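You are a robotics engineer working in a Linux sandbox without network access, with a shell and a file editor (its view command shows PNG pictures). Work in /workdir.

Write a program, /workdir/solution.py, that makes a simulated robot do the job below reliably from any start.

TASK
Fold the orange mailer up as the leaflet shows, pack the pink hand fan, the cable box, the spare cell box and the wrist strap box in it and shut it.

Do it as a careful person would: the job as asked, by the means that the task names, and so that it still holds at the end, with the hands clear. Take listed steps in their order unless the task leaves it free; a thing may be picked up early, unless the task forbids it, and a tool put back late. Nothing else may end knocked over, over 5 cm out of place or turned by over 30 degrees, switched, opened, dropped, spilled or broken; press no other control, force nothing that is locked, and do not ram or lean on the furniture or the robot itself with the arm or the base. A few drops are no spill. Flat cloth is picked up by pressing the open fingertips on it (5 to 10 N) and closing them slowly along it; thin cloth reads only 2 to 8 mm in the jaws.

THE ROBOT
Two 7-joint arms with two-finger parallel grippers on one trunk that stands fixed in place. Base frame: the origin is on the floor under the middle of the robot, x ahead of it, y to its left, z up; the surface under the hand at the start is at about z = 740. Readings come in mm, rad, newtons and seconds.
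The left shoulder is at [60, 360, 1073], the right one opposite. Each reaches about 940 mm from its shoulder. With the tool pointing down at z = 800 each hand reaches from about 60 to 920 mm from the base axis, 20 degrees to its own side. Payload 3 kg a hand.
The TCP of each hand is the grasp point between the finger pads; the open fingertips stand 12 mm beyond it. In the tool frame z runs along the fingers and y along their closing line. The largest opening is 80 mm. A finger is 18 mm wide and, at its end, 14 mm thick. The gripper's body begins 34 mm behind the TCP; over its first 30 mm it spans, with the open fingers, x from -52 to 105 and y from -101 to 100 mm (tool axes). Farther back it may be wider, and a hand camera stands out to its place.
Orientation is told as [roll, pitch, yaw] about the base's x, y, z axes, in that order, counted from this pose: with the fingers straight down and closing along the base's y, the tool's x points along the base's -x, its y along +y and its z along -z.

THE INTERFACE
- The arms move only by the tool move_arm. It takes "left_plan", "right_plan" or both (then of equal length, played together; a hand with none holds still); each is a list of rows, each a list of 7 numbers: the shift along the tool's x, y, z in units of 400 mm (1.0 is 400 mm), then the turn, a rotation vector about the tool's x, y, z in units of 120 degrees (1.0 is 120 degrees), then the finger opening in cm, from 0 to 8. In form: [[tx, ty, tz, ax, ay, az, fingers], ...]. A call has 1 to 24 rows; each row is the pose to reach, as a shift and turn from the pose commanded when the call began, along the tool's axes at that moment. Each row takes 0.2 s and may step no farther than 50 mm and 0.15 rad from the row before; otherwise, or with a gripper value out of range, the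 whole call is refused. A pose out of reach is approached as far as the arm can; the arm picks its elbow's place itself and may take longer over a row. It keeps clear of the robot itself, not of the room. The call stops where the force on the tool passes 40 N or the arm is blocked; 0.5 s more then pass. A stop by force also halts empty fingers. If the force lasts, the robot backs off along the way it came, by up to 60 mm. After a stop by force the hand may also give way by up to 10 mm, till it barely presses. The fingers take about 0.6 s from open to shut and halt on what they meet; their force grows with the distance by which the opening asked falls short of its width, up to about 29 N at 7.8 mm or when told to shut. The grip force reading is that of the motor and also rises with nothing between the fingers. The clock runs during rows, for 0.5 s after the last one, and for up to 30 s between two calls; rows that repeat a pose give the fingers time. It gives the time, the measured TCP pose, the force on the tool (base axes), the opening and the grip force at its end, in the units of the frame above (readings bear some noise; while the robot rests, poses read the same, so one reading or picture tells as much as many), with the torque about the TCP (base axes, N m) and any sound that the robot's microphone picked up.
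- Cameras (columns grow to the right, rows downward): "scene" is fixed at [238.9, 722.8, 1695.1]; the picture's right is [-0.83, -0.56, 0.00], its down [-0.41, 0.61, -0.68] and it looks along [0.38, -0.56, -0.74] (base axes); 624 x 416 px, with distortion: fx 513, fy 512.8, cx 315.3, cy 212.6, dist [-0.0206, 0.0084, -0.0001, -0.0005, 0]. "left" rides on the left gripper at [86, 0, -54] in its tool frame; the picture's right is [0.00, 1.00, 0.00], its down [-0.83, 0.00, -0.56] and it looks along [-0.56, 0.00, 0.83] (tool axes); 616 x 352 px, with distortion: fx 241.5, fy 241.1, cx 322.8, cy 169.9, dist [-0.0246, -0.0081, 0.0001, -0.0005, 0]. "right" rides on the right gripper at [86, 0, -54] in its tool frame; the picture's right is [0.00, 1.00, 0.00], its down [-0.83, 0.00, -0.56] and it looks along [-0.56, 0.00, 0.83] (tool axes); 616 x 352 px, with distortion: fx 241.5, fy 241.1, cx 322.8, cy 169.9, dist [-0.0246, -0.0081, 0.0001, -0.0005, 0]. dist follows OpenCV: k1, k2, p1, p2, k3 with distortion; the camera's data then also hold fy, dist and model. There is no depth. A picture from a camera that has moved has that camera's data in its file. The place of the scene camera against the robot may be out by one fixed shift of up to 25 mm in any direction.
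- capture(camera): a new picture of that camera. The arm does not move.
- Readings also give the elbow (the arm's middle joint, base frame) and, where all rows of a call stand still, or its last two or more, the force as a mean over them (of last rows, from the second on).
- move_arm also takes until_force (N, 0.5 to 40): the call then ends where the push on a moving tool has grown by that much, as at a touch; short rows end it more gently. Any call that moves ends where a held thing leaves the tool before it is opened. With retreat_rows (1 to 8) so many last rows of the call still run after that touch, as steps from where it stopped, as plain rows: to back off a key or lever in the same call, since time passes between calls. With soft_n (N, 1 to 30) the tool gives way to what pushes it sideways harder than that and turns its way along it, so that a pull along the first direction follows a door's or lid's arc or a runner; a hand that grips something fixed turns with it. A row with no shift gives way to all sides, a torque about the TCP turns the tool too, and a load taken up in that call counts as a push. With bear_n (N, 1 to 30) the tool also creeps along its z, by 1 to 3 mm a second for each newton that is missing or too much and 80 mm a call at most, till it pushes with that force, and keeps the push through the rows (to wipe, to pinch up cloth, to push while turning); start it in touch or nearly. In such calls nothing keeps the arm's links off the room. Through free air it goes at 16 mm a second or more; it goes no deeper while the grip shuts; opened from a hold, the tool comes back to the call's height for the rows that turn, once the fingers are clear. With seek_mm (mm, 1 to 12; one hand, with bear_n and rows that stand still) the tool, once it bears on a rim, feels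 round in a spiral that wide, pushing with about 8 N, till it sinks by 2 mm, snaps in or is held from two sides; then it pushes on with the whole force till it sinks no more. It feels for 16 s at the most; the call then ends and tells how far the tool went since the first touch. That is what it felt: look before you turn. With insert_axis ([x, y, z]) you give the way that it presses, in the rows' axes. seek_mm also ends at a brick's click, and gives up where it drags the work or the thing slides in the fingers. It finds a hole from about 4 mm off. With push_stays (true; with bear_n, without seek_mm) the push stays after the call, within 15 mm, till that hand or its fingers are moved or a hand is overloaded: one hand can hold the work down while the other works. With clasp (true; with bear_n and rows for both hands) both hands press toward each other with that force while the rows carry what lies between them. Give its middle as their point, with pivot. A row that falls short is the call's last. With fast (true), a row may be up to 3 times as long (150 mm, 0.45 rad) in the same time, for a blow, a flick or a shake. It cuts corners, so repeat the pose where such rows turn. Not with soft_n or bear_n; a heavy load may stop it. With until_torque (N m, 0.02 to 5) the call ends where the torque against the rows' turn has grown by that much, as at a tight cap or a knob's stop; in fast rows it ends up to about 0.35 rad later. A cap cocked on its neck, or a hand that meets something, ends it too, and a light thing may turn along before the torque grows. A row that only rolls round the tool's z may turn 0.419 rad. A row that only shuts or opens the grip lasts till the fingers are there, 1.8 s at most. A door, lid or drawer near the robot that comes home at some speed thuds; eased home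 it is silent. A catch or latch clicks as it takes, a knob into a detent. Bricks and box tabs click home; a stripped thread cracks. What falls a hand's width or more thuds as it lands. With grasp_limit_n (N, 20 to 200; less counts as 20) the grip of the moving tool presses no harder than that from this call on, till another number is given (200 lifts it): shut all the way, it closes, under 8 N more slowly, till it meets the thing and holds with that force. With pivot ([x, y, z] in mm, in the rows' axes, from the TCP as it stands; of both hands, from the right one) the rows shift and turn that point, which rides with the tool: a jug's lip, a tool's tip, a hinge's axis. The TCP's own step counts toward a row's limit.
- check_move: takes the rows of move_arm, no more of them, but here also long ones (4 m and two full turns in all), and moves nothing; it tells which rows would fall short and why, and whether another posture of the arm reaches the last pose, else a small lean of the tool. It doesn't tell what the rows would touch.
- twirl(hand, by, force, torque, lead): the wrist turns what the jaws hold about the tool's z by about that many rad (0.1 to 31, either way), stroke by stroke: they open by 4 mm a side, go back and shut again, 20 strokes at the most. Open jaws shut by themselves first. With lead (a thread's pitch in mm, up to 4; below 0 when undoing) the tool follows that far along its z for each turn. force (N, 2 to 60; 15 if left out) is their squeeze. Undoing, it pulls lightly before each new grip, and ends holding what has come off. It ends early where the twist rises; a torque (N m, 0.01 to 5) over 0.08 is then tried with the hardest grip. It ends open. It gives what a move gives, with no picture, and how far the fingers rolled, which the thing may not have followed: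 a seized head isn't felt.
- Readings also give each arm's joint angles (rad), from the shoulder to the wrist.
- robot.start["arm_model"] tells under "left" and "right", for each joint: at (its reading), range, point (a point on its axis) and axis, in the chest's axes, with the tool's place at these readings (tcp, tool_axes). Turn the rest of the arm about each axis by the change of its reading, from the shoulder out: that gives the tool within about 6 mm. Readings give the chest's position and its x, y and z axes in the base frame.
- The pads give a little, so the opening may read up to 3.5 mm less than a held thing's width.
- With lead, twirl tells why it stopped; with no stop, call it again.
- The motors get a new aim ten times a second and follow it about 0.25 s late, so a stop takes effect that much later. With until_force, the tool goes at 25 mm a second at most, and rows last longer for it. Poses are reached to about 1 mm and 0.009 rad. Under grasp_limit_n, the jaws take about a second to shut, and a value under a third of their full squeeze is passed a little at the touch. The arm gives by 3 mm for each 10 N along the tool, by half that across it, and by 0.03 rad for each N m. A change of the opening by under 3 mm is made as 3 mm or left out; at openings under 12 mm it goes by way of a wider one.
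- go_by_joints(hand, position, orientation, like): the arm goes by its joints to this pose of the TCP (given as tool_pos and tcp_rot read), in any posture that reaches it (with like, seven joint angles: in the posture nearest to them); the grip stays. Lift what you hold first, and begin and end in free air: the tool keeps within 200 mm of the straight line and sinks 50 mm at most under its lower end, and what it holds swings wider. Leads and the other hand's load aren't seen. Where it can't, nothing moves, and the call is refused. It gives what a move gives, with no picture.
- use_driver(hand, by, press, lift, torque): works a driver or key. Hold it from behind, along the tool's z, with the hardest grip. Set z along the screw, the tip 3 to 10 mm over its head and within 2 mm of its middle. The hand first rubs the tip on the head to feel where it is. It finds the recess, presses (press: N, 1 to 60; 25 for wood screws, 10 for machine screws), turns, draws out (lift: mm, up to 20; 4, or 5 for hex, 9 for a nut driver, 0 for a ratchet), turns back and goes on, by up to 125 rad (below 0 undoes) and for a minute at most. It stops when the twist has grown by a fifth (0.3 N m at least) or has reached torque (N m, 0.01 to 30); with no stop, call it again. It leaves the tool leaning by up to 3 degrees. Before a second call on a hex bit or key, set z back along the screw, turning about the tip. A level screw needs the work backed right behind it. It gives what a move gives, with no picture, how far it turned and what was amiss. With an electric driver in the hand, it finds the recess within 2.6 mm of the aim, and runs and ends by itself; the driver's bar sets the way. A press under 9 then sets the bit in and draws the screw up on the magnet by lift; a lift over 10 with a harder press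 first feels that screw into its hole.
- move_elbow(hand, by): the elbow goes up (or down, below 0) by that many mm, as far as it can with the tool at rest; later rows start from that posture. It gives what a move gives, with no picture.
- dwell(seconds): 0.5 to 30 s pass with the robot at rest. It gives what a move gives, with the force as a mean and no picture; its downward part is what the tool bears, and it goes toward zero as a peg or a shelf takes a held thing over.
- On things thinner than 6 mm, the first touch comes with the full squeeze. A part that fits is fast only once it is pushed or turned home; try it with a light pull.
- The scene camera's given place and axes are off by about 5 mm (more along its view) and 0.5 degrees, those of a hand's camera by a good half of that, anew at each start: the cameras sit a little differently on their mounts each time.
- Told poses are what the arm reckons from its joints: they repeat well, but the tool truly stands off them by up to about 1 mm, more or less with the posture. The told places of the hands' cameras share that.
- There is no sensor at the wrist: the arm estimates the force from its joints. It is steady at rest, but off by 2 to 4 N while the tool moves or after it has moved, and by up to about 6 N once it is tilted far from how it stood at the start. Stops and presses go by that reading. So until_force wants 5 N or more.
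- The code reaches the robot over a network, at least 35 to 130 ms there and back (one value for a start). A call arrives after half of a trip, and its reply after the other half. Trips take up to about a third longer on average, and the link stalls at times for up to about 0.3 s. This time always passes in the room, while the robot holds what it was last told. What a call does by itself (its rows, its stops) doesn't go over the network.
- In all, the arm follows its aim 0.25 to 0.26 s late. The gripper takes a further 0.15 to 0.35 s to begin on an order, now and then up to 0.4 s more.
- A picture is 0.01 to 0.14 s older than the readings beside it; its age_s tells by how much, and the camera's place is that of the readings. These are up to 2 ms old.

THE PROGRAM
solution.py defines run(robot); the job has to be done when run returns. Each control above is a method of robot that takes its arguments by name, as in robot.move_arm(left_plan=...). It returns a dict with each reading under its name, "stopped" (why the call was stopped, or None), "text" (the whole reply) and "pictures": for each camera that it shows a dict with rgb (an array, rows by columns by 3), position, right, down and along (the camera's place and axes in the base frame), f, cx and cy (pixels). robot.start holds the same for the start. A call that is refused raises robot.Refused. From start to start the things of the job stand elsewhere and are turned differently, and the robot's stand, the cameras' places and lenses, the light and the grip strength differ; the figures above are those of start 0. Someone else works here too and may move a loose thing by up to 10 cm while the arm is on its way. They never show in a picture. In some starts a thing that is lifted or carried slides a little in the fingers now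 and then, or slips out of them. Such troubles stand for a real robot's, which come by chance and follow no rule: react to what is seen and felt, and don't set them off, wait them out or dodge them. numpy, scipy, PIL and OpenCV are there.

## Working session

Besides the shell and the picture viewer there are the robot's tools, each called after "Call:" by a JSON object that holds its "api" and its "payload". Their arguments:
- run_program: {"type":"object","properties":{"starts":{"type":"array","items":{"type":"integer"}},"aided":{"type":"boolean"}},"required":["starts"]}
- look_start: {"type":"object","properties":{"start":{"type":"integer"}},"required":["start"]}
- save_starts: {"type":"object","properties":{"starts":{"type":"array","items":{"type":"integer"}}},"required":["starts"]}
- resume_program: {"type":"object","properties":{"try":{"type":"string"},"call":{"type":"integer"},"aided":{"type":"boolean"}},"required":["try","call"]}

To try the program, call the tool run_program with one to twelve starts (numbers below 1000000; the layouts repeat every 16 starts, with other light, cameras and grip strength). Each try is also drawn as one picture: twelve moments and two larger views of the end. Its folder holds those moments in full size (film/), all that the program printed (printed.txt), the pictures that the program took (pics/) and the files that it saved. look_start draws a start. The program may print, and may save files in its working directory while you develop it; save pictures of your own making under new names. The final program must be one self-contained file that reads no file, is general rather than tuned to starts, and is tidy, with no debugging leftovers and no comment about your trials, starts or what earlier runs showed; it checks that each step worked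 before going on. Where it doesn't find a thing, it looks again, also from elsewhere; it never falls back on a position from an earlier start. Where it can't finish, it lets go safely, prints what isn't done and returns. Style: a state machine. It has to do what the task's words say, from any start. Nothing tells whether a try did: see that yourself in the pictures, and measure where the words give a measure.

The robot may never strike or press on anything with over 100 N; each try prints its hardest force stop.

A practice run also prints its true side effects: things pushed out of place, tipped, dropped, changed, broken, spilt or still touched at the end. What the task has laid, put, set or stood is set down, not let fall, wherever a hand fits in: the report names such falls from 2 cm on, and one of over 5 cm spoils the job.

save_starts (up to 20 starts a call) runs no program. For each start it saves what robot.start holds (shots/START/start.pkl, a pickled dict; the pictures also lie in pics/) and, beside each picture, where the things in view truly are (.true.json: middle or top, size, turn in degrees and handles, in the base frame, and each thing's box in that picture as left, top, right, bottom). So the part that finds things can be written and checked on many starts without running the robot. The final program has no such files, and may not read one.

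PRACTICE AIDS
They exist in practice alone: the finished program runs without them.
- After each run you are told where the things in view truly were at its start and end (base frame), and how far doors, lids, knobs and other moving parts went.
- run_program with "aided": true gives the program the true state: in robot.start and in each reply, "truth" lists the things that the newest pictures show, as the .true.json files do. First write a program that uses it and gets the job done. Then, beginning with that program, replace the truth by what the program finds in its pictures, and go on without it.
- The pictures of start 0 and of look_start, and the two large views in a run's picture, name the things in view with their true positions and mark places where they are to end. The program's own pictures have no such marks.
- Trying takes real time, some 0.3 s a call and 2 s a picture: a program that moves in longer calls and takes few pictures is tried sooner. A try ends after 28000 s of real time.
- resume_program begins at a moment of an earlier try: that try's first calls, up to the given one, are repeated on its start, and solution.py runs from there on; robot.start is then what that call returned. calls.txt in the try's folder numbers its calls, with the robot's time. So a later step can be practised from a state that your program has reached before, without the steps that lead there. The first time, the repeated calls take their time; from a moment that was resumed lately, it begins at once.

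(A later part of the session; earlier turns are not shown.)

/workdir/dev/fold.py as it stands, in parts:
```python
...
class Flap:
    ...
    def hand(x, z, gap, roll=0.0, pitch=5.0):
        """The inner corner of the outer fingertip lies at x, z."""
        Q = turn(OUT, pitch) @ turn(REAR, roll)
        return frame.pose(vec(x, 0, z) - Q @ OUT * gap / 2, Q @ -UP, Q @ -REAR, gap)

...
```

Call:
{"api": "run_program", "payload": {"starts": [78,72,73,74,66,79,84,64], "aided": true}}

```text
start 78: the program ran to its end; ended at 1067 s after 555 calls; force stops 2, the hardest at 106 N; side effects: none; picture: runs/072_start78/film.png
truly, at the start (base frame, mm): orange mailer middle [415.0, -29.0, 741.0], turned -78.0 degrees; pink hand fan middle [422.0, 288.0, 765.0], turned -11.0 degrees; orange mailer inside top [418.0, -28.0, 743.0], turned -78.0 degrees; cable box middle [707.0, -285.0, 750.0], turned -163.0 degrees; spare cell box middle [678.0, -428.0, 752.0], turned -146.0 degrees; wrist strap box middle [437.0, -384.0, 749.0], turned 53.0 degrees; orange mailer right inner wall middle [464.0, -256.0, 741.0], turned to 0.0 degrees (shut 90.0, open 0.0); orange mailer right wall top middle [455.0, -216.0, 741.0], turned to 0.0 degrees (shut 90.0, open 0.0); orange mailer right outer wall middle [447.0, -176.0, 741.0], turned to -0.0 degrees (shut 90.0, open 0.0); orange mailer back wall middle [519.0, -6.0, 741.0], turned to -0.0 degrees (shut 90.0, open 0.0); orange mailer left back ear middle [487.0, 132.0, 741.0], turned to 0.0 degrees (shut 90.0, open 0.0); orange mailer right back ear middle [548.0, -145.0, 741.0], turned to 0.0 degrees (shut 90.0, open 0.0); orange mailer left outer wall middle [382.0, 119.0, 741.0], turned to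 0.0 degrees (shut 90.0, open 0.0); orange mailer lid middle [621.0, 16.0, 741.0], turned to -0.0 degrees (shut 90.0, open 0.0); orange mailer right front ear middle [342.0, -189.0, 741.0], turned to -0.0 degrees (shut 90.0, open 0.0); orange mailer left lid wing middle [594.0, 144.0, 741.0], turned to 0.0 degrees (shut 90.0, open 0.0)
truly, at the end (base frame, mm): orange mailer left wall top middle [447.0, 79.0, 816.0], turned to 94.8 degrees (shut 90.0, open 0.0); orange mailer right wall top middle [443.0, -142.0, 817.0], turned to 88.3 degrees (shut 90.0, open 0.0); orange mailer left outer wall middle [447.0, 82.0, 779.0], turned to 89.7 degrees (shut 90.0, open 0.0); orange mailer right outer wall middle [443.0, -145.0, 779.0], turned to 89.6 degrees (shut 90.0, open 0.0); orange mailer right inner wall middle [443.0, -138.0, 780.0], turned to 91.2 degrees (shut 90.0, open 0.0); orange mailer left inner wall middle [447.0, 75.0, 779.0], turned to 84.7 degrees (shut 90.0, open 0.0); orange mailer lid middle [445.0, -32.0, 814.0], turned to 91.0 degrees (shut 90.0, open 0.0); mailer leaflet middle [814.0, 376.0, 873.0], turned -92.0 degrees; orange mailer front wall middle [375.0, -30.0, 779.0], turned to 89.3 degrees (shut 90.0, open 0.0); blue cell middle [613.0, 626.0, 776.0], turned -93.0 degrees
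truly, parts that move: orange mailer right inner wall turns from 90 (shut) to 0 (open) degrees: 0 at the start, 0 to 110 on the way, 91.2 at the end; orange mailer right wall top turns from 90 (shut) to 0 (open) degrees: 0 at the start, 0 to 89.7 on the way, 88.3 at the end; orange mailer right outer wall turns from 90 (shut) to 0 (open) degrees: -0 at the start, -0 to 90.3 on the way, 89.6 at the end; orange mailer back wall turns from 90 (shut) to 0 (open) degrees: -0 at the start, -0 to 145.7 on the way, 90.9 at the end; orange mailer left back ear turns from 90 (shut) to 0 (open) degrees: 0 at the start, -22.5 to 141.3 on the way, 89.6 at the end; orange mailer right back ear turns from 90 (shut) to 0 (open) degrees: 0 at the start, -22.5 to 141.9 on the way, 89.6 at the end; orange mailer left outer wall turns from 90 (shut) to 0 (open) degrees: 0 at the start, 0 to 90.3 on the way, 89.7 at the end; orange mailer lid turns from 90 (shut) to 0 (open) degrees: -0 at the start, -1.8 to 91 on the way, 91 at the end
FAIL raise_flap(front) stopped in row 8 (left hand): the force on the tool passed its limit a

start 72: the program ran to its end; ended at 1030 s after 557 calls; force stops 2, the hardest at 40 N; side effects: none; picture: runs/072_start72/film.png
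truly, at the start (base frame, mm): orange mailer middle [449.0, -11.0, 741.0], turned -107.0 degrees; pink hand fan middle [358.0, 357.0, 765.0], turned 38.0 degrees; orange mailer inside top [453.0, -12.0, 743.0], turned -107.0 degrees; cable box middle [349.0, -369.0, 750.0], turned -157.0 degrees; spare cell box middle [522.0, -360.0, 752.0], turned 44.0 degrees; wrist strap box middle [585.0, -467.0, 749.0], turned 107.0 degrees; orange mailer right back ear middle [509.0, -176.0, 741.0], turned to 0.0 degrees (shut 90.0, open 0.0); orange mailer right inner wall middle [382.0, -233.0, 741.0], turned to 0.0 degrees (shut 90.0, open 0.0); orange mailer left outer wall middle [492.0, 134.0, 741.0], turned to 0.0 degrees (shut 90.0, open 0.0); orange mailer right lid wing middle [614.0, -197.0, 741.0], turned to 0.0 degrees (shut 90.0, open 0.0); orange mailer right wall top middle [393.0, -194.0, 741.0], turned to 0.0 degrees (shut 90.0, open 0.0); orange mailer left back ear middle [590.0, 94.0, 741.0], turned to 0.0 degrees (shut 90.0, open 0.0); orange mailer back wall middle [551.0, -41.0, 741.0], turned to -0.0 degrees (shut 90.0, open 0.0); orange mailer left wall top middle [504.0, 173.0, 741.0], turned to 0.0 degrees (shut 90.0, open 0.0); orange mailer left front ear middle [389.0, 155.0, 741.0], turned to -0.0 degrees (shut 90.0, open 0.0); orange mailer front wall middle [347.0, 20.0, 741.0], turned to 0.0 degrees (shut 90.0, open 0.0)
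truly, at the end (base frame, mm): orange mailer right wall top middle [470.0, -121.0, 817.0], turned to 88.5 degrees (shut 90.0, open 0.0); orange mailer left wall top middle [469.0, 100.0, 816.0], turned to 94.8 degrees (shut 90.0, open 0.0); orange mailer right outer wall middle [470.0, -124.0, 779.0], turned to 89.6 degrees (shut 90.0, open 0.0); orange mailer left outer wall middle [469.0, 103.0, 779.0], turned to 89.7 degrees (shut 90.0, open 0.0); orange mailer right inner wall middle [470.0, -117.0, 780.0], turned to 90.9 degrees (shut 90.0, open 0.0); orange mailer left inner wall middle [469.0, 97.0, 779.0], turned to 85.4 degrees (shut 90.0, open 0.0); mailer leaflet middle [784.0, 399.0, 873.0], turned -78.0 degrees; orange mailer lid middle [470.0, -10.0, 814.0], turned to 91.0 degrees (shut 90.0, open 0.0); orange mailer front wall middle [400.0, -10.0, 779.0], turned to 89.3 degrees (shut 90.0, open 0.0); blue cell middle [563.0, 626.0, 776.0], turned -93.0 degrees
truly, parts that move: orange mailer right back ear turns from 90 (shut) to 0 (open) degrees: 0 at the start, -21.9 to 142.4 on the way, 89.6 at the end; orange mailer right inner wall turns from 90 (shut) to 0 (open) degrees: 0 at the start, -0.1 to 111 on the way, 90.9 at the end; orange mailer left outer wall turns from 90 (shut) to 0 (open) degrees: 0 at the start, -0.2 to 90.3 on the way, 89.7 at the end; orange mailer right lid wing turns from 90 (shut) to 0 (open) degrees: 0 at the start, 0 to 145.1 on the way, 89.2 at the end; orange mailer right wall top turns from 90 (shut) to 0 (open) degrees: 0 at the start, -0.1 to 89.9 on the way, 88.5 at the end; orange mailer left back ear turns from 90 (shut) to 0 (open) degrees: 0 at the start, -21.9 to 139.9 on the way, 89.6 at the end; orange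 mailer back wall turns from 90 (shut) to 0 (open) degrees: -0 at the start, -0 to 145.5 on the way, 91 at the end; orange mailer left wall top turns from 90 (shut) to 0 (open) degrees: 0 at the start, 0 to 99.3 on the way, 94.8 at the end
FAIL raise_flap(front) stopped in row 8 (right hand): the force on the tool passed its limit 
FAIL raise_flap(front) stopped in row 8 (left hand): the force on the tool passed its limit a

start 73: the program ran to its end; ended at 901 s after 473 calls; force stops 0; side effects: none; picture: runs/072_start73/film.png
truly, at the start (base frame, mm): orange mailer middle [528.0, -112.0, 741.0], turned 47.0 degrees; pink hand fan middle [613.0, 361.0, 765.0], turned 32.0 degrees; orange mailer inside top [526.0, -110.0, 743.0], turned 47.0 degrees; cable box middle [598.0, -365.0, 750.0], turned 81.0 degrees; spare cell box middle [684.0, -410.0, 752.0], turned 109.0 degrees; wrist strap box middle [705.0, -336.0, 749.0], turned -9.0 degrees; orange mailer right wall top middle [659.0, 28.0, 741.0], turned to 0.0 degrees (shut 90.0, open 0.0); orange mailer right outer wall middle [631.0, -2.0, 741.0], turned to -0.0 degrees (shut 90.0, open 0.0); orange mailer right inner wall middle [687.0, 58.0, 741.0], turned to 0.0 degrees (shut 90.0, open 0.0); orange mailer right back ear middle [548.0, 63.0, 741.0], turned to 0.0 degrees (shut 90.0, open 0.0); orange mailer right front ear middle [702.0, -80.0, 741.0], turned to -0.0 degrees (shut 90.0, open 0.0); head barrel middle [561.0, -751.0, 762.0], turned -86.0 degrees; head barrel middle [563.0, -839.0, 762.0], turned -92.0 degrees; orange mailer right lid wing middle [462.0, 128.0, 741.0], turned to 0.0 degrees (shut 90.0, open 0.0); orange mailer back wall middle [450.0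, -40.0, 741.0], turned to -0.0 degrees (shut 90.0, open 0.0); orange mailer front wall middle [606.0, -185.0, 741.0], turned to 0.0 degrees (shut 90.0, open 0.0)
truly, at the end (base frame, mm): orange mailer right wall top middle [478.0, -160.0, 817.0], turned to 89.1 degrees (shut 90.0, open 0.0); orange mailer left wall top middle [481.0, 60.0, 816.0], turned to 94.8 degrees (shut 90.0, open 0.0); orange mailer left outer wall middle [481.0, 63.0, 779.0], turned to 89.7 degrees (shut 90.0, open 0.0); orange mailer right outer wall middle [478.0, -164.0, 779.0], turned to 89.6 degrees (shut 90.0, open 0.0); orange mailer left lid wing middle [482.0, 52.0, 786.0], turned to 89.2 degrees (shut 90.0, open 0.0); orange mailer right inner wall middle [478.0, -156.0, 780.0], turned to 90.4 degrees (shut 90.0, open 0.0); orange mailer left inner wall middle [481.0, 56.0, 779.0], turned to 84.7 degrees (shut 90.0, open 0.0); orange mailer lid middle [480.0, -50.0, 814.0], turned to 91.1 degrees (shut 90.0, open 0.0); orange mailer front wall middle [410.0, -49.0, 779.0], turned to 89.3 degrees (shut 90.0, open 0.0); mailer leaflet middle [881.0, 347.0, 873.0], turned -99.0 degrees
truly, parts that move: orange mailer right wall top turns from 90 (shut) to 0 (open) degrees: 0 at the start, 0 to 89.5 on the way, 89.1 at the end; orange mailer right outer wall turns from 90 (shut) to 0 (open) degrees: -0 at the start, -0 to 90.3 on the way, 89.6 at the end; orange mailer right inner wall turns from 90 (shut) to 0 (open) degrees: 0 at the start, 0 to 111.3 on the way, 90.4 at the end; orange mailer right back ear turns from 90 (shut) to 0 (open) degrees: 0 at the start, -22.3 to 140.9 on the way, 89.6 at the end; orange mailer right front ear turns from 90 (shut) to 0 (open)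 degrees: -0 at the start, -22.8 to 147.2 on the way, 89.6 at the end; orange mailer right lid wing turns from 90 (shut) to 0 (open) degrees: 0 at the start, 0 to 145.7 on the way, 89.2 at the end; orange mailer back wall turns from 90 (shut) to 0 (open) degrees: -0 at the start, -0 to 145.6 on the way, 90.9 at the end; orange mailer front wall turns from 90 (shut) to 0 (open) degrees: 0 at the start, 0 to 144.8 on the way, 89.3 at the end

start 74: the program ran to its end; ended at 905 s after 478 calls; force stops 0; side effects: none; picture: runs/072_start74/film.png
truly, at the start (base frame, mm): orange mailer middle [533.0, 34.0, 741.0], turned -73.0 degrees; pink hand fan middle [520.0, 448.0, 765.0], turned -6.0 degrees; orange mailer inside top [537.0, 35.0, 743.0], turned -73.0 degrees; cable box middle [483.0, -345.0, 750.0], turned -144.0 degrees; spare cell box middle [638.0, -340.0, 752.0], turned -91.0 degrees; wrist strap box middle [762.0, -208.0, 749.0], turned 129.0 degrees; orange mailer right inner wall middle [601.0, -188.0, 741.0], turned to 0.0 degrees (shut 90.0, open 0.0); orange mailer left outer wall middle [488.0, 178.0, 741.0], turned to 0.0 degrees (shut 90.0, open 0.0); orange mailer right wall top middle [589.0, -149.0, 741.0], turned to 0.0 degrees (shut 90.0, open 0.0); orange mailer left back ear middle [592.0, 200.0, 741.0], turned to 0.0 degrees (shut 90.0, open 0.0); orange mailer left wall top middle [476.0, 217.0, 741.0], turned to 0.0 degrees (shut 90.0, open 0.0); orange mailer right front ear middle [474.0, -132.0, 741.0], turned to -0.0 degrees (shut 90.0, open 0.0); orange mailer back wall middle [635.0, 65.0, 741.0], turned to -0.0 degrees (shut 90.0, open 0.0); orange mailer left front ear middle [391.0, 138.0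, 741.0], turned to -0.0 degrees (shut 90.0, open 0.0); orange mailer left inner wall middle [464.0, 256.0, 741.0], turned to 0.0 degrees (shut 90.0, open 0.0); orange mailer right outer wall middle [577.0, -110.0, 741.0], turned to -0.0 degrees (shut 90.0, open 0.0)
truly, at the end (base frame, mm): orange mailer left wall top middle [500.0, 117.0, 817.0], turned to 89.8 degrees (shut 90.0, open 0.0); orange mailer right wall top middle [498.0, -104.0, 816.0], turned to 92.6 degrees (shut 90.0, open 0.0); orange mailer left outer wall middle [501.0, 120.0, 779.0], turned to 89.6 degrees (shut 90.0, open 0.0); orange mailer right outer wall middle [498.0, -107.0, 779.0], turned to 89.7 degrees (shut 90.0, open 0.0); orange mailer left lid wing middle [501.0, 109.0, 786.0], turned to 89.2 degrees (shut 90.0, open 0.0); orange mailer left inner wall middle [500.0, 113.0, 780.0], turned to 89.7 degrees (shut 90.0, open 0.0); orange mailer right inner wall middle [498.0, -100.0, 779.0], turned to 86.9 degrees (shut 90.0, open 0.0); orange mailer lid middle [500.0, 7.0, 814.0], turned to 91.3 degrees (shut 90.0, open 0.0); orange mailer front wall middle [430.0, 7.0, 779.0], turned to 89.4 degrees (shut 90.0, open 0.0); head barrel middle [611.0, -651.0, 762.0], turned -86.0 degrees
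truly, parts that move: orange mailer right inner wall turns from 90 (shut) to 0 (open) degrees: 0 at the start, 0 to 107.1 on the way, 86.9 at the end; orange mailer left outer wall turns from 90 (shut) to 0 (open) degrees: 0 at the start, 0 to 90.3 on the way, 89.6 at the end; orange mailer right wall top turns from 90 (shut) to 0 (open) degrees: 0 at the start, 0 to 95.1 on the way, 92.6 at the end; orange mailer left back ear turns from 90 (shut) to 0 (open) degrees: 0 at the start, -22.1 to 142.5 on the way, 89.6 at the end; orange mailer left wall top turns from 90 (shut) to 0 (open) degrees: 0 at the start, 0 to 99.4 on the way, 89.8 at the end; orange mailer right front ear turns from 90 (shut) to 0 (open) degrees: -0 at the start, -22.4 to 147.6 on the way, 89.6 at the end; orange mailer back wall turns from 90 (shut) to 0 (open) degrees: -0 at the start, -0 to 145.5 on the way, 90.6 at the end; orange mailer left front ear turns from 90 (shut) to 0 (open) degrees: -0 at the start, -22.4 to 147 on the way, 89.6 at the end

start 66: the program ran to its end; ended at 987 s after 510 calls; force stops 0; side effects: none; picture: runs/072_start66/film.png
truly, at the start (base frame, mm): orange mailer middle [527.0, -2.0, 741.0], turned -83.0 degrees; pink hand fan middle [553.0, 292.0, 765.0], turned 5.0 degrees; orange mailer inside top [531.0, -2.0, 743.0], turned -83.0 degrees; cable box middle [605.0, -384.0, 750.0], turned 115.0 degrees; spare cell box middle [510.0, -324.0, 752.0], turned -164.0 degrees; wrist strap box middle [711.0, -302.0, 749.0], turned 172.0 degrees; orange mailer right inner wall middle [556.0, -232.0, 741.0], turned to 0.0 degrees (shut 90.0, open 0.0); orange mailer right wall top middle [551.0, -192.0, 741.0], turned to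 0.0 degrees (shut 90.0, open 0.0); orange mailer right outer wall middle [546.0, -152.0, 741.0], turned to 0.0 degrees (shut 90.0, open 0.0); orange mailer right front ear middle [441.0, -155.0, 741.0], turned to -0.0 degrees (shut 90.0, open 0.0); orange mailer left front ear middle [405.0, 125.0, 741.0], turned to -0.0 degrees (shut 90.0, open 0.0); orange mailer front wall middle [422.0, -15.0, 741.0], turned to 0.0 degrees (shut 90.0, open 0.0); orange mailer left outer wall middle [509.0, 148.0, 741.0], turned to 0.0 degrees (shut 90.0, open 0.0); orange mailer right back ear middle [649.0, -129.0, 741.0], turned to 0.0 degrees (shut 90.0, open 0.0); orange mailer left wall top middle [503.0, 188.0, 741.0], turned to 0.0 degrees (shut 90.0, open 0.0); orange mailer left inner wall middle [498.0, 228.0, 741.0], turned to 0.0 degrees (shut 90.0, open 0.0)
truly, at the end (base frame, mm): orange mailer left wall top middle [498.0, 138.0, 817.0], turned to 88.5 degrees (shut 90.0, open 0.0); orange mailer right wall top middle [499.0, -82.0, 816.0], turned to 93.5 degrees (shut 90.0, open 0.0); orange mailer right outer wall middle [499.0, -85.0, 779.0], turned to 89.7 degrees (shut 90.0, open 0.0); orange mailer left outer wall middle [498.0, 142.0, 779.0], turned to 89.6 degrees (shut 90.0, open 0.0); orange mailer right lid wing middle [499.0, -74.0, 786.0], turned to 89.2 degrees (shut 90.0, open 0.0); orange mailer left inner wall middle [498.0, 135.0, 780.0], turned to 90.9 degrees (shut 90.0, open 0.0); orange mailer right inner wall middle [499.0, -78.0, 779.0], turned to 85.9 degrees (shut 90.0, open 0.0); orange mailer lid middle [499.0, 28.0, 814.0], turned to 91.3 degrees (shut 90.0, open 0.0); orange mailer front wall middle [429.0, 28.0, 779.0], turned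 to 89.4 degrees (shut 90.0, open 0.0); thumb nut middle [503.0, 625.0, 750.0], turned -85.0 degrees; orange bush middle [570.0, 626.0, 748.0], turned -91.0 degrees; blue cell middle [713.0, 626.0, 776.0], turned -93.0 degrees; mailer leaflet middle [908.0, 425.0, 873.0], turned -86.0 degrees; thumb nut middle [505.0, 697.0, 750.0], turned -92.0 degrees
truly, parts that move: orange mailer right inner wall turns from 90 (shut) to 0 (open) degrees: 0 at the start, 0 to 117.8 on the way, 85.9 at the end; orange mailer right wall top turns from 90 (shut) to 0 (open) degrees: 0 at the start, 0 to 94.4 on the way, 93.5 at the end; orange mailer right outer wall turns from 90 (shut) to 0 (open) degrees: 0 at the start, -0.5 to 90.3 on the way, 89.7 at the end; orange mailer right front ear turns from 90 (shut) to 0 (open) degrees: -0 at the start, -20.8 to 147.3 on the way, 89.6 at the end; orange mailer left front ear turns from 90 (shut) to 0 (open) degrees: -0 at the start, -20.8 to 145.2 on the way, 89.6 at the end; orange mailer front wall turns from 90 (shut) to 0 (open) degrees: 0 at the start, 0 to 144.1 on the way, 89.4 at the end; orange mailer left outer wall turns from 90 (shut) to 0 (open) degrees: 0 at the start, 0 to 90.3 on the way, 89.6 at the end; orange mailer right back ear turns from 90 (shut) to 0 (open) degrees: 0 at the start, -20.1 to 142.4 on the way, 89.6 at the end

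start 79: the program ran to its end; ended at 1020 s after 519 calls; force stops 2, the hardest at 44 N; side effects: none; picture: runs/072_start79/film.png
truly, at the start (base frame, mm): orange mailer middle [503.0, -149.0, 741.0], turned -69.0 degrees; pink hand fan middle [370.0, 307.0, 765.0], turned 25.0 degrees; orange mailer inside top [507.0, -148.0, 743.0], turned -69.0 degrees; cable box middle [518.0, -533.0, 750.0], turned 19.0 degrees; spare cell box middle [410.0, -436.0, 752.0], turned -143.0 degrees; wrist strap box middle [590.0, -476.0, 749.0], turned -78.0 degrees; orange mailer left lid wing middle [657.0, 47.0, 741.0], turned to 0.0 degrees (shut 90.0, open 0.0); orange mailer left back ear middle [553.0, 20.0, 741.0], turned to 0.0 degrees (shut 90.0, open 0.0); orange mailer lid middle [702.0, -75.0, 741.0], turned to 0.0 degrees (shut 90.0, open 0.0); orange mailer back wall middle [603.0, -112.0, 741.0], turned to -0.0 degrees (shut 90.0, open 0.0); orange mailer left outer wall middle [451.0, -8.0, 741.0], turned to 0.0 degrees (shut 90.0, open 0.0); orange mailer left wall top middle [436.0, 30.0, 741.0], turned to 0.0 degrees (shut 90.0, open 0.0); orange mailer left inner wall middle [422.0, 68.0, 741.0], turned to 0.0 degrees (shut 90.0, open 0.0); orange mailer right front ear middle [454.0, -318.0, 741.0], turned to -0.0 degrees (shut 90.0, open 0.0); orange mailer tuck flap middle [796.0, -40.0, 741.0], turned to -0.0 degrees (shut 90.0, open 0.0); orange mailer front wall middle [404.0, -186.0, 741.0], turned to 0.0 degrees (shut 90.0, open 0.0)
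truly, at the end (base frame, mm): orange mailer left wall top middle [447.0, 57.0, 816.0], turned to 94.8 degrees (shut 90.0, open 0.0); orange mailer right wall top middle [443.0, -163.0, 817.0], turned to 89.2 degrees (shut 90.0, open 0.0); orange mailer left outer wall middle [447.0, 60.0, 779.0], turned to 89.7 degrees (shut 90.0, open 0.0); orange mailer right outer wall middle [443.0, -167.0, 779.0], turned to 89.6 degrees (shut 90.0, open 0.0); orange mailer left inner wall middle [447.0, 54.0, 779.0], turned to 85.4 degrees (shut 90.0, open 0.0); orange mailer right inner wall middle [443.0, -160.0, 780.0], turned to 90.3 degrees (shut 90.0, open 0.0); mailer leaflet middle [754.0, 359.0, 873.0], turned -89.0 degrees; orange mailer lid middle [446.0, -53.0, 814.0], turned to 91.1 degrees (shut 90.0, open 0.0); orange mailer front wall middle [376.0, -52.0, 779.0], turned to 89.4 degrees (shut 90.0, open 0.0); blue cell middle [563.0, 576.0, 776.0], turned -93.0 degrees; orange bush middle [420.0, 576.0, 748.0], turned -91.0 degrees; thumb nut middle [353.0, 575.0, 750.0], turned -85.0 degrees
truly, parts that move: orange mailer left lid wing turns from 90 (shut) to 0 (open) degrees: 0 at the start, 0 to 145.3 on the way, 88.4 at the end; orange mailer left back ear turns from 90 (shut) to 0 (open) degrees: 0 at the start, -22.7 to 143.5 on the way, 89.6 at the end; orange mailer lid turns from 90 (shut) to 0 (open) degrees: 0 at the start, -1.2 to 91.1 on the way, 91.1 at the end; orange mailer back wall turns from 90 (shut) to 0 (open) degrees: -0 at the start, -0 to 145.7 on the way, 90.8 at the end; orange mailer left outer wall turns from 90 (shut) to 0 (open) degrees: 0 at the start, 0 to 90.3 on the way, 89.7 at the end; orange mailer left wall top turns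 from 90 (shut) to 0 (open) degrees: 0 at the start, 0 to 99.4 on the way, 94.8 at the end; orange mailer left inner wall turns from 90 (shut) to 0 (open) degrees: 0 at the start, 0 to 107.2 on the way, 85.4 at the end; orange mailer right front ear turns from 90 (shut) to 0 (open) degrees: -0 at the start, -14.4 to 145.3 on the way, 89.6 at the end
FAIL raise_flap(front) row 2 was out of reach
FAIL raise_flap(front) row 13 was out of reach

start 84: the program ran to its end; ended at 928 s after 497 calls; force stops 0; side effects: none; picture: runs/072_start84/film.png
truly, at the start (base frame, mm): orange mailer middle [568.0, -195.0, 741.0], turned 26.0 degrees; pink hand fan middle [511.0, 243.0, 765.0], turned -5.0 degrees; orange mailer inside top [566.0, -192.0, 743.0], turned 26.0 degrees; cable box middle [355.0, -462.0, 750.0], turned -136.0 degrees; spare cell box middle [483.0, -420.0, 752.0], turned 161.0 degrees; wrist strap box middle [550.0, -507.0, 749.0], turned -84.0 degrees; orange mailer right back ear middle [649.0, -39.0, 741.0], turned to 0.0 degrees (shut 90.0, open 0.0); orange mailer left front ear middle [486.0, -351.0, 741.0], turned to -0.0 degrees (shut 90.0, open 0.0); orange mailer right lid wing middle [593.0, 53.0, 741.0], turned to 0.0 degrees (shut 90.0, open 0.0); orange mailer left inner wall middle [359.0, -296.0, 741.0], turned to 0.0 degrees (shut 90.0, open 0.0); orange mailer back wall middle [521.0, -99.0, 741.0], turned to -0.0 degrees (shut 90.0, open 0.0); orange mailer left wall top middle [395.0, -279.0, 741.0], turned to 0.0 degrees (shut 90.0, open 0.0); orange mailer right outer wall middle [704.0, -130.0, 741.0], turned to 0.0 degrees (shut 90.0, open 0.0); orange mailer lid middle [476.0, -5.0, 741.0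], turned to 0.0 degrees (shut 90.0, open 0.0); orange mailer right wall top middle [741.0, -112.0, 741.0], turned to 0.0 degrees (shut 90.0, open 0.0); orange mailer left outer wall middle [432.0, -261.0, 741.0], turned to 0.0 degrees (shut 90.0, open 0.0)
truly, at the end (base frame, mm): orange mailer right wall top middle [437.0, -180.0, 817.0], turned to 90.3 degrees (shut 90.0, open 0.0); orange mailer left wall top middle [440.0, 40.0, 816.0], turned to 94.8 degrees (shut 90.0, open 0.0); orange mailer right outer wall middle [437.0, -184.0, 779.0], turned to 89.6 degrees (shut 90.0, open 0.0); orange mailer left outer wall middle [440.0, 43.0, 779.0], turned to 89.7 degrees (shut 90.0, open 0.0); orange mailer left lid wing middle [440.0, 32.0, 786.0], turned to 88.6 degrees (shut 90.0, open 0.0); orange mailer right inner wall middle [437.0, -177.0, 779.0], turned to 89.2 degrees (shut 90.0, open 0.0); orange mailer left inner wall middle [440.0, 36.0, 779.0], turned to 85.2 degrees (shut 90.0, open 0.0); mailer leaflet middle [778.0, 336.0, 873.0], turned -100.0 degrees; orange mailer lid middle [439.0, -70.0, 814.0], turned to 91.0 degrees (shut 90.0, open 0.0); orange mailer back wall middle [507.0, -71.0, 779.0], turned to 91.0 degrees (shut 90.0, open 0.0); orange mailer front wall middle [369.0, -69.0, 779.0], turned to 89.3 degrees (shut 90.0, open 0.0); blue cell middle [563.0, 576.0, 776.0], turned -93.0 degrees
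truly, parts that move: orange mailer right back ear turns from 90 (shut) to 0 (open) degrees: 0 at the start, -22.3 to 142.1 on the way, 89.6 at the end; orange mailer left front ear turns from 90 (shut) to 0 (open) degrees: -0 at the start, -22.1 to 145.8 on the way, 89.6 at the end; orange mailer right lid wing turns from 90 (shut) to 0 (open) degrees: 0 at the start, 0 to 144.4 on the way, 89.2 at the end; orange mailer left inner wall turns from 90 (shut) to 0 (open) degrees: 0 at the start, 0 to 107.4 on the way, 85.2 at the end; orange mailer back wall turns from 90 (shut) to 0 (open) degrees: -0 at the start, -0 to 145.6 on the way, 91 at the end; orange mailer left wall top turns from 90 (shut) to 0 (open) degrees: 0 at the start, 0 to 99.6 on the way, 94.8 at the end; orange mailer right outer wall turns from 90 (shut) to 0 (open) degrees: 0 at the start, 0 to 90.1 on the way, 89.6 at the end; orange mailer lid turns from 90 (shut) to 0 (open) degrees: 0 at the start, -1.9 to 91 on the way, 91 at the end

start 64: the program ran to its end; ended at 1031 s after 567 calls; force stops 5, the hardest at 70 N; side effects: sample box lid is still touched; picture: runs/072_start64/film.png
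truly, at the start (base frame, mm): orange mailer middle [472.0, -23.0, 741.0], turned -72.0 degrees; pink hand fan middle [521.0, 294.0, 765.0], turned -18.0 degrees; orange mailer inside top [476.0, -22.0, 743.0], turned -72.0 degrees; cable box middle [686.0, -324.0, 750.0], turned 23.0 degrees; spare cell box middle [523.0, -380.0, 752.0], turned 20.0 degrees; wrist strap box middle [377.0, -296.0, 749.0], turned 16.0 degrees; orange mailer left outer wall middle [425.0, 120.0, 741.0], turned to 0.0 degrees (shut 90.0, open 0.0); orange mailer left back ear middle [527.0, 144.0, 741.0], turned to 0.0 degrees (shut 90.0, open 0.0); orange mailer back wall middle [574.0, 10.0, 741.0], turned to -0.0 degrees (shut 90.0, open 0.0); orange mailer left wall top middle [412.0, 159.0, 741.0], turned to 0.0 degrees (shut 90.0, open 0.0); orange mailer left front ear middle [328.0, 77.0, 741.0], turned to -0.0 degrees (shut 90.0, open 0.0); orange mailer left inner wall middle [399.0, 197.0, 741.0], turned to 0.0 degrees (shut 90.0, open 0.0); orange mailer front wall middle [371.0, -57.0, 741.0], turned to 0.0 degrees (shut 90.0, open 0.0); orange mailer left lid wing middle [632.0, 168.0, 741.0], turned to 0.0 degrees (shut 90.0, open 0.0); orange mailer lid middle [673.0, 44.0, 741.0], turned to -0.0 degrees (shut 90.0, open 0.0); orange mailer right inner wall middle [546.0, -244.0, 741.0], turned to 0.0 degrees (shut 90.0, open 0.0)
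truly, at the end (base frame, mm): orange mailer middle [480.0, -70.0, 741.0], turned -70.0 degrees; orange mailer tuck flap middle [391.0, -101.0, 817.0], turned to 39.5 degrees (shut 90.0, open 0.0); orange mailer front wall middle [416.0, -93.0, 779.0], turned to 90.8 degrees (shut 90.0, open 0.0); orange mailer lid middle [481.0, -69.0, 826.0], turned to 81.1 degrees (shut 90.0, open 0.0); orange mailer right lid wing middle [511.0, -168.0, 798.0], turned to 89.1 degrees (shut 90.0, open 0.0); orange mailer right front ear middle [482.0, -186.0, 777.0], turned to 89.6 degrees (shut 90.0, open 0.0); orange mailer right wall top middle [517.0, -173.0, 816.0], turned to 93.5 degrees (shut 90.0, open 0.0); orange mailer right inner wall middle [516.0, -170.0, 779.0], turned to 86.0 degrees (shut 90.0, open 0.0); orange mailer right outer wall middle [518.0, -177.0, 779.0], turned to 89.7 degrees (shut 90.0, open 0.0); orange mailer left lid wing middle [442.0, 26.0, 798.0], turned to 89.1 degrees (shut 90.0, open 0.0); orange mailer left wall top middle [443.0, 34.0, 817.0], turned to 87.2 degrees (shut 90.0, open 0.0); orange mailer back wall middle [545.0, -47.0, 779.0], turned to 91.0 degrees (shut 90.0, open 0.0); orange mailer left outer wall middle [442.0, 37.0, 779.0], turned to 89.7 degrees (shut 90.0, open 0.0)
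truly, parts that move: orange mailer left outer wall turns from 90 (shut) to 0 (open) degrees: 0 at the start, 0 to 90.3 on the way, 89.7 at the end; orange mailer left back ear turns from 90 (shut) to 0 (open) degrees: 0 at the start, -22.1 to 142.1 on the way, 89.6 at the end; orange mailer back wall turns from 90 (shut) to 0 (open) degrees: -0 at the start, -0 to 145.5 on the way, 91 at the end; orange mailer left wall top turns from 90 (shut) to 0 (open) degrees: 0 at the start, 0 to 99.4 on the way, 87.2 at the end; orange mailer left front ear turns from 90 (shut) to 0 (open) degrees: -0 at the start, -21.4 to 144.7 on the way, 89.6 at the end; orange mailer left inner wall turns from 90 (shut) to 0 (open) degrees: 0 at the start, 0 to 102.5 on the way, 92.2 at the end; orange mailer front wall turns from 90 (shut) to 0 (open) degrees: 0 at the start, 0 to 144.3 on the way, 90.8 at the end; orange mailer left lid wing turns from 90 (shut) to 0 (open) degrees: 0 at the start, 0 to 143.7 on the way, 89.1 at the end
FAIL shut(-1) stopped in row 18 (left hand): the force on the tool passed its limit 
FAIL move_mailer(front) stopped in row 11 (left hand): the force on the tool passed its limit 
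FAIL move_mailer(front) stopped in row 5 (right hand): the force on the tool passed its limit 
FAIL move_mailer(front) stopped in row 5 (right hand): the force on the tool passed its limit 
FAIL move_mailer(front) stopped in row 5 (right hand): the force on the tool passed its limit 
FAIL move_mailer(front) the mailer has been moved
FAIL move_mailer(front) the mailer has been moved
```

```bash
cd /workdir; dev/s 072; cd runs; grep -h -o '^[0-9]* .*limit at [0-9]* N' 072_start{78,72,79}/log.txt | cut -c1-200; echo; awk '/^## [0-9]+ raise_flap/{c++} c==1' 072_start78/log.txt | head -16 | cut -c1-200; echo;  awk '/^## [0-9]+ shut/{c++} c==1' 072_start64/log.txt | head -36 | cut -c1-200
```

```text
== runs/072_start64
 | 0 survey | 15 flap(front) | 35 mv(front) | 47 flap(tuck) | 68 park(fan) | 86 mv(front) | 99 raise_back(-1) | 127 ears(1) | 159 ears(-1) | 191 lock(1) | 238 lock(-1) | 287 pack(fan) | 316 stow_fan(fan) | 332 pack(cell) | 360 pack(cable) | 389 pack(strap) | 418 wing(1) | 436 wing(-1) | 455 shut(-1) | FAIL shut(-1): stopped in row 18 (left hand): the force on the tool passed its limit at 44 N (t | 471 recover A0.92 | 486 mv(front) | FAIL mv(front): stopped in row 11 (left hand): the force on the tool passed its limit at 48 N ( | 487 recover Rw=124/88 A0.91 | 501 mv(front) | FAIL mv(front): stopped in row 5 (right hand): the force on the tool passed its limit at 70 N ( | 504 recover Rw=132/89 | 518 mv(front) | FAIL mv(front): stopped in row 5 (right hand): the force on the tool passed its limit at 43 N ( | 521 recover Rw=148/89 | 534 mv(front) | FAIL mv(front): stopped in row 5 (right hand): the force on the tool passed its limit at 55 N ( | 537 recover Rw=159/89 | 550 mv(front) | FAIL mv(front): the mailer has been moved | 552 recover Rw=183/89 | 565 mv(front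) | FAIL mv(front): the mailer has been moved
== runs/072_start66
 | 0 survey | 15 park(fan) | 33 flap(front) | 53 mv(front) | 66 flap(tuck) | 85 mv(front) | 97 raise_back(-1) | 125 ears(1) | 157 ears(-1) | 189 lock(1) | 242 lock(-1) | 309 pack(fan) | 338 stow_fan(fan) | 354 pack(cell) | 382 pack(cable) | 410 pack(strap) | 438 wing(1) | 456 wing(-1) | 474 shut(-1) Rw=114/89 Lw=114/89 | end 510
== runs/072_start72
 | 0 survey | 15 flap(front) | FAIL flap(front): stopped in row 8 (right hand): the force on the tool passed its limit at 40 N | 26 recover | 37 flap(front) | FAIL flap(front): stopped in row 8 (left hand): the force on the tool passed its limit at 40 N  | 43 recover | 55 flap(front) | 76 mv(front) | 88 flap(tuck) | 108 mv(front) | 121 park(fan) | 139 raise_back(1) | 167 ears(1) | 200 ears(-1) | 232 lock(1) | 284 lock(-1) | 336 pack(fan) | 365 stow_fan(fan) | 380 pack(cell) | 408 park(cable) | 429 pack(cable) | 458 pack(strap) | 487 wing(1) | 504 wing(-1) Lw=87/84 | 522 shut(1) Rw=113/89 Lw=112/88 | end 557
== runs/072_start73
 | 0 survey | 14 flap(front) | 34 mv(front) | 48 flap(tuck) | 66 mv(front) | 80 raise_back(1) | 108 ears(1) | 141 ears(-1) | 173 lock(1) | 221 lock(-1) | 270 pack(fan) | 299 stow_fan(fan) | 315 pack(cell) | 344 pack(cable) | 373 pack(strap) | 402 wing(1) | 420 wing(-1) | 438 shut(1) Rw=113/89 Lw=112/89 | end 473
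== runs/072_start74
 | 0 survey | 15 flap(front) | 35 mv(front) | 47 flap(tuck) | 66 mv(front) | 79 raise_back(-1) | 107 ears(1) | 139 ears(-1) | 171 lock(1) | 222 lock(-1) | 278 pack(fan) | 307 stow_fan(fan) | 323 pack(cell) | 352 pack(cable) | 380 pack(strap) | 408 wing(1) | 425 wing(-1) | 442 shut(-1) | end 478
== runs/072_start78
 | 0 survey | 15 search_goods(0) | 29 flap(front) | FAIL flap(front): stopped in row 8 (left hand): the force on the tool passed its limit at 40 N  | 40 recover | 51 flap(front) | 71 mv(front) | 83 flap(tuck) | 101 park(fan) | 119 mv(front) | 132 raise_back(1) | 160 ears(1) | 192 ears(-1) | 224 lock(1) | 279 lock(-1) ERR2.3,-0.3,-0.1 | 332 pack(fan) ERR2.3,-0.5,-0.2 | 361 stow_fan(fan) | 377 park(cell) ERR2.3,-0.2,-0.2 | 399 pack(cell) ERR2.3,0.1,-0.2 | 428 pack(cable) | 457 pack(strap) ERR2.5,0.3,-0.2 A0.92 | 485 wing(1) | 502 wing(-1) | 519 shut(1) ERR0.7,3.7,0.1 Rw=107/89 Lw=109/89 | end 555
== runs/072_start79
 | 0 survey | 15 flap(front) | FAIL flap(front): row 2 was out of reach | 27 recover | 38 flap(front) | FAIL flap(front): row 13 was out of reach | 44 recover | 55 mv(front) | 68 flap(tuck) | 87 mv(front) | 100 park(fan) | 118 raise_back(1) | 146 ears(1) | 179 ears(-1) | 211 lock(1) | 266 lock(-1) | 317 pack(fan) | 346 stow_fan(fan) | 361 pack(cell) | 390 pack(cable) | 419 pack(strap) A0.92 | 448 wing(1) | 466 wing(-1) | 484 shut(1) Rw=53/89 Lw=56/88 | end 519
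== runs/072_start84
 | 0 survey | 15 park(cell) | 33 flap(front) | 53 park(fan) | 72 flap(tuck) | 91 mv(tuck) | 105 raise_back(1) | 133 ears(1) | 165 ears(-1) | 198 lock(1) | 246 lock(-1) | 298 pack(fan) | 328 stow_fan(fan) | 343 pack(cell) | 371 pack(cable) | 399 pack(strap) | 427 wing(1) | 444 wing(-1) | 462 shut(1) Rw=112/89 Lw=112/89 | end 497
40  r[6.9,-155.8,16.5]F[-2,1,0]g50 M[418,-28,741]-77t0  !stopped in row 8 (left hand): the force on the tool passed its limit at 40 N
309  l[-110.1,2.2,48.4]F[1,0,0]g9 Lin=102 Ltop=78 !stopped in row 10 (right hand): the force on the tool passed its limit at 106 N
26  l[-10.2,-155.8,15.9]F[1,1,0]g50 M[453,-12,741]-107t0  !stopped in row 8 (right hand): the force on the tool passed its limit at 40 N
43  l[-12.3,-163.1,12.7]F[0,0,0]g50  !stopped in row 8 (left hand): the force on the tool passed its limit at 40 N
237  r[110.9,-1.0,50.6]F[-2,-1,2]g9 Rin=110 Rout=90 Rtop=70 !stopped in row 7 (left hand): the force on the tool passed its limit at 42 N
243  r[110.3,-0.7,46.8]F[-2,0,2]g9 M[449,-51,741]-91t0 Rtop=71 !stopped in row 4 (left hand): the force on the tool passed its limit at 44 N

## 29 raise_flap(front) t=43
30  l[-14.1,51.1,45.0]F[0,0,-1]g80 r[10.3,-162.5,52.0]F[-1,2,0]g50 
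32  l[-13.8,51.4,23.7]F[-1,-1,0]g80 
33  l[-13.7,51.5,17.2]F[0,-2,25]g80 
34  r[10.6,-163.2,17.5]F[-1,-1,2]g50 
35  r[10.6,-163.1,10.0]F[-1,-1,1]g50 
36  r[10.8,-155.0,14.1]F[-3,-3,1]g50 
37  r[10.9,-154.2,13.4]F[-2,-11,6]g50 
38  r[10.9,-154.2,13.4]F[-2,-11,6]g50 
39  r[10.8,-154.1,13.4]F[-1,-14,7]g50 
40  r[6.9,-155.8,16.5]F[-2,1,0]g50 M[418,-28,741]-77t0  !stopped in row 8 (left hand): the force on the tool passed its limit at 40 N (the readings are from after the stop); the commanded pose is now 
## FAIL raise_flap(front): stopped in row 8 (left hand): the force on the tool passed its limit at 40 N (the readings are from after the stop); the commanded pose is now the measured one
## 40 recover t=60
41  r[6.7,-155.9,16.7]F[-2,1,-1]g50 
42  r[4.5,-158.1,71.3]F[0,-1,-1]g50 
43  l[-13.1,49.9,17.7]F[0,0,1]g80 

## 455 shut(-1) t=853
456  r[282.2,-3.4,187.1]F[1,-2,1]g80 lid=-1
457  r[178.6,-5.1,128.7]F[2,-1,2]g80 
459  r[118.2,-5.9,100.9]F[2,-1,1]g80 Rw=89 rsw15
460  r[118.7,-5.9,94.6]F[1,-3,2]g80  rsw15
461  r[117.7,-5.8,87.6]F[-1,0,30]g80 Rin=86 Rtop=95 rsw16
462  l[23.4,60.9,318.4]F[1,1,-1]g80 
463  l[23.5,64.3,249.8]F[0,0,-1]g80 
464  l[22.7,65.0,250.4]F[-1,2,-2]g4 
465  l[24.1,27.8,205.9]F[1,2,-5]g5 lid=3 tuck=95
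466  l[24.1,27.5,205.5]F[0,2,-5]g5 r[117.8,-5.9,87.6]F[0,0,30]g80  rsw16
467  l[23.5,34.4,231.5]F[1,1,-5]g5 tuck=52
468  l[23.4,34.0,231.6]F[1,1,-6]g30 tuck=46
469  l[23.4,31.9,306.2]F[0,-1,-2]g30 lid=2
470  l[23.6,106.7,207.3]F[1,1,0]g0 
471  l[26.1,7.6,159.5]F[2,6,2]g10 M[488,12,741]-85t0 B=91 Lw=88 lid=45 !stopped in row 18 (left hand): the force on the tool passed its limit at 44 N (the readings are from after the stop); the comman
## FAIL shut(-1): stopped in row 18 (left hand): the force on the tool passed its limit at 44 N (the readings are from after the stop); the commanded pose is now the measured one
## 471 recover t=902
472  l[30.3,14.3,158.7]F[-2,5,-1]g26 M[478,15,741]-81t0 
473  l[33.2,36.0,207.6]F[0,2,-1]g26 Lw=86 Rw=86 lid=23
474  r[122.2,-5.0,87.6]F[-1,-4,6]g80  rsw16
475  r[260.1,-23.9,114.6]F[-1,-3,0]g80 M[478,14,741]-81t0 
476  l[32.2,35.6,298.5]F[0,3,-2]g26 r[259.2,-22.9,299.2]F[0,-2,1]g80 
477  l[-278.1,79.7,271.6]F[1,3,-2]g80 r[305.0,-10.5,272.5]F[-2,-2,1]g80 
478  l[-292.1,82.0,271.0]F[1,2,-2]g80 r[306.6,-9.9,270.9]F[0,-1,1]g80 
479  l[-309.1,-26.9,270.3]F[1,4,-2]g80 r[289.0,-118.7,271.5]F[0,-1,1]g80  rsw-14
482  l[-291.3,84.3,272.1]F[1,3,-1]g80 r[306.4,-11.9,271.0]F[0,0,1]g80 
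483  l[-291.3,84.4,272.0]F[1,3,-1]g80 
484  l[-291.3,84.3,272.0]F[1,3,-1]g80 r[306.7,-10.6,270.7]F[1,-2,0]g80 
  seen 478,14,-81 agree 0.92 err -0.2,0.5,0.4 lid=23/nan tuck=46/45 Rw=96/86 Lw=87/86
## 486 move_mailer(front) t=925
487  l[-119.2,-40.0,111.0]F[-1,2,1]g70 M[480,-73,741]-71t0 Lw=89 lid=68 tuck=44 !stopped in row 11 (left hand): the force on the tool passed its limit at 48 N (the readings are from after the stop); t
## FAIL move_mailer(front): stopped in row 11 (left hand): the force on the tool passed its limit at 48 N (the readings are from after the stop); the commanded pose is now the measured one
## 487 recover t=932
488  l[-119.3,-39.8,111.1]F[-1,1,2]g70 
489  l[-120.7,-36.3,166.0]F[-1,1,-2]g70 M[478,-75,741]-70t0 Lw=88 Rw=88 lid=39
```

```bash
cd /workdir/runs; python - <<'E'
import glob,re
for f in sorted(glob.glob('0[67]*/log.txt')+glob.glob('05[89]*/log.txt')):
    st='';prev=''
    for l in open(f):
        if l.startswith('## ') and 'FAIL' not in l: st=l.split()[2] if len(l.split())>2 else ''; n0=l.split()[1]
        m=re.search(r'^(\d+) .*stopped in row (\d+) \((\w+) hand\).*limit at (\d+) N',l) or re.search(r'^(\d+) .*stopped ()[^:]*?(\w+) hand.*limit at (\d+) N',l)
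        if m and not (f[:11] in('068_start50','068_start62','072_start64','068_start58')): print(f[:11],st,'+%d'%(int(m[1])-int(n0)),'row',m[2],m[3],m[4]+'N |',prev[:62].strip(),'|',l.split('!')[0][:75])
        prev=l
E
sed -n '/^30[2-9] /p;/^31[0-6] /p' 072_start78/log.txt | cut -c1-140; grep -h '^309' 072_start78/log.txt | cut -c1-400
```

```text
058_start24 lock_side(1) +30 row 5 right 40N | 186  r[109.6,-0.7,47.6]F[0,-2,20]g9 | 187  r[109.8,-1.6,48.0]F[-2,1,-1]g9 M[494,-38,741]-89t0  
059_start24 lock_side(1) +38 row 5 right 40N | 194  r[109.6,-0.1,47.0]F[0,3,12]g9 | 195  r[109.7,-0.0,47.4]F[0,0,0]g9 Rin=113 Rtop=67 
059_start24 lock_side(1) +41 row 5 right 40N | 197  r[109.6,-0.3,47.1]F[3,-2,22]g9 | 198  r[109.6,-0.6,47.3]F[-2,1,0]g9 Rin=112 Rtop=68 
059_start24 lock_side(1) +48 row 5 right 40N | 204  r[109.7,2.3,46.2]F[0,3,20]g9 | 205  r[109.5,2.4,46.3]F[0,0,1]g10 Rin=100 Rtop=80 
062_start25 lock_side(-1) +29 row 6 right 40N | 240  l[-108.5,2.6,47.2]F[1,2,18]g11 Ltop=70 | 241  l[-109.3,3.7,47.0]F[-1,1,-2]g9 M[479,-49,741]-90t0 Lin=103 Ltop=77 
062_start26 turn_ears(-1) +12 row 12 left 42N | 146  l[-110.8,9.7,99.4]F[0,-1,2]g44 Lbe=79 | 147  l[-161.5,-67.8,70.7]F[1,0,2]g36 Lfe=-9 
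064_start29 raise_flap(front) +13 row 7 left 40N | 53  r[12.3,-153.0,12.4]F[1,-13,2]g50 | 54  r[11.2,-156.4,15.8]F[0,-1,0]g50 M[601,-136,741]1t0  
064_start36 raise_flap(front) +8 row 2 left 40N | 36  r[11.4,-153.5,12.8]F[-1,-5,0]g50 | 37  r[11.8,-153.8,13.0]F[0,-1,-1]g50 M[567,-194,741]26t0  
065_start37 lock_side(-1) +26 row 1 left 40N | 242  l[-107.7,1.2,50.7]F[8,-2,4]g16 M[494,-28,741]-90t0 Lin=90 | 243  l[-110.5,0.2,51.3]F[1,-2,1]g10 M[495,-28,741]-90t0 Lin=105 Ltop=75 
065_start37 shut(1) +7 row 4 left 40N | 467  l[-121.7,-5.8,88.4]F[0,4,23]g80 | 468  r[239.5,60.9,326.7]F[-3,1,0]g80 M[495,-30,741]-91t0  
065_start38 lock_side(-1) +25 row 7 right 70N | 270  l[-105.1,-1.8,49.3]F[9,0,3]g21 M[501,1,741]-89t0 Lin=71 L | 271  l[-110.2,-1.2,51.3]F[1,1,0]g9 M[502,3,741]-88t0 F=89 Lin=107 Ltop=73 
065_start39 raise_flap(front) +6 row 8 left 40N | 17  l[-13.0,-164.5,18.2]F[1,-2,4]g50 | 18  l[-13.0,-163.6,12.3]F[3,0,1]g50  
068_start48 raise_flap(front) +10 row 8 left 40N | 22  r[12.9,-154.2,13.3]F[1,-12,8]g50 | 23  r[8.4,-156.2,14.7]F[-1,1,0]g50 M[475,-23,741]-71t0 F=1 
068_start57 raise_flap(front) +10 row 3 left 40N | 22  r[12.4,-153.8,13.2]F[0,-11,1]g50 | 23  r[9.1,-155.1,14.7]F[0,1,1]g50 M[527,-110,741]48t0  
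068_start57 raise_flap(front) +9 row 2 left 40N | 42  r[10.7,-154.0,13.8]F[0,-8,-1]g50 | 43  r[11.9,-155.3,13.0]F[-1,0,0]g50 M[525,-109,741]48t0  
068_start57 raise_flap(front) +9 row 2 left 40N | 61  r[11.9,-153.7,13.7]F[0,-7,-1]g50 | 62  r[11.6,-155.5,13.1]F[0,0,0]g50 M[524,-107,741]48t0  
072_start72 raise_flap(front) +11 row 8 right 40N | 25  l[-12.3,-153.4,12.7]F[-3,-13,3]g50 | 26  l[-10.2,-155.8,15.9]F[1,1,0]g50 M[453,-12,741]-107t0  
072_start72 raise_flap(front) +6 row 8 left 40N | 42  l[-12.8,-163.3,18.1]F[0,-1,-1]g50 | 43  l[-12.3,-163.1,12.7]F[0,0,0]g50  
072_start78 raise_flap(front) +11 row 8 left 40N | 39  r[10.8,-154.1,13.4]F[-1,-14,7]g50 | 40  r[6.9,-155.8,16.5]F[-2,1,0]g50 M[418,-28,741]-77t0  
072_start78 lock_side(-1) +30 row 10 right 106N | 308  l[-105.5,1.7,47.4]F[5,-3,23]g19 Lin=80 Ltop=87 | 309  l[-110.1,2.2,48.4]F[1,0,0]g9 Lin=102 Ltop=78 
072_start79 lock_side(1) +26 row 7 left 42N | 236  r[105.4,-0.6,48.9]F[-7,0,2]g20 M[448,-50,741]-91t0 Rin=72 | 237  r[110.9,-1.0,50.6]F[-2,-1,2]g9 Rin=110 Rout=90 Rtop=70 
072_start79 lock_side(1) +32 row 4 left 44N | 242  r[110.8,0.3,46.8]F[1,-3,29]g10 | 243  r[110.3,-0.7,46.8]F[-2,0,2]g9 M[449,-51,741]-91t0 Rtop=71 
302  l[-88.1,-0.6,68.8]F[1,1,1]g63 M[443,-32,741]-91t0 Lin=20 Lout=87 Ltop=92
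303  l[-102.6,1.0,49.4]F[4,-1,0]g29 M[443,-32,741]-90t0 Lin=56 Lout=90 Ltop=99
304  l[-104.3,0.7,49.4]F[9,-3,1]g22 M[443,-31,741]-90t0 Lin=64
305  l[-104.6,0.3,49.2]F[18,-4,0]g20 M[442,-30,741]-90t0 Lin=70 Ltop=94
306  l[-105.5,0.5,50.1]F[1,1,3]g19 Lin=76 Ltop=89
307  l[-105.8,0.6,50.1]F[4,-9,31]g19 Lin=78 Ltop=88
308  l[-105.5,1.7,47.4]F[5,-3,23]g19 Lin=80 Ltop=87
309  l[-110.1,2.2,48.4]F[1,0,0]g9 Lin=102 Ltop=78 !stopped in row 10 (right hand): the force on the tool passed its limit at 106 N (the read
310  r[84.6,-69.6,43.5]F[-6,0,26]g3 M[442,-31,741]-90t0  rsw16
311  l[-110.2,1.3,48.3]F[7,0,0]g9 M[442,-30,741]-90t0 
312  l[-110.2,0.4,48.5]F[4,-1,-1]g10 M[443,-31,741]-90t0 Lin=100 Ltop=80
313  l[-110.0,1.1,44.8]F[-3,-5,19]g10 Lin=91 Ltop=89 !heard: click,click
314  l[-110.0,1.6,44.8]F[0,-2,16]g10 Lin=89 Ltop=91
315  l[-112.0,-1.0,52.5]F[0,0,-1]g36 M[443,-31,741]-91t0 
316  l[-111.9,-1.0,52.4]F[0,0,0]g36 
309  l[-110.1,2.2,48.4]F[1,0,0]g9 Lin=102 Ltop=78 !stopped in row 10 (right hand): the force on the tool passed its limit at 106 N (the readings are from after the stop); the commanded pose is now the 
```

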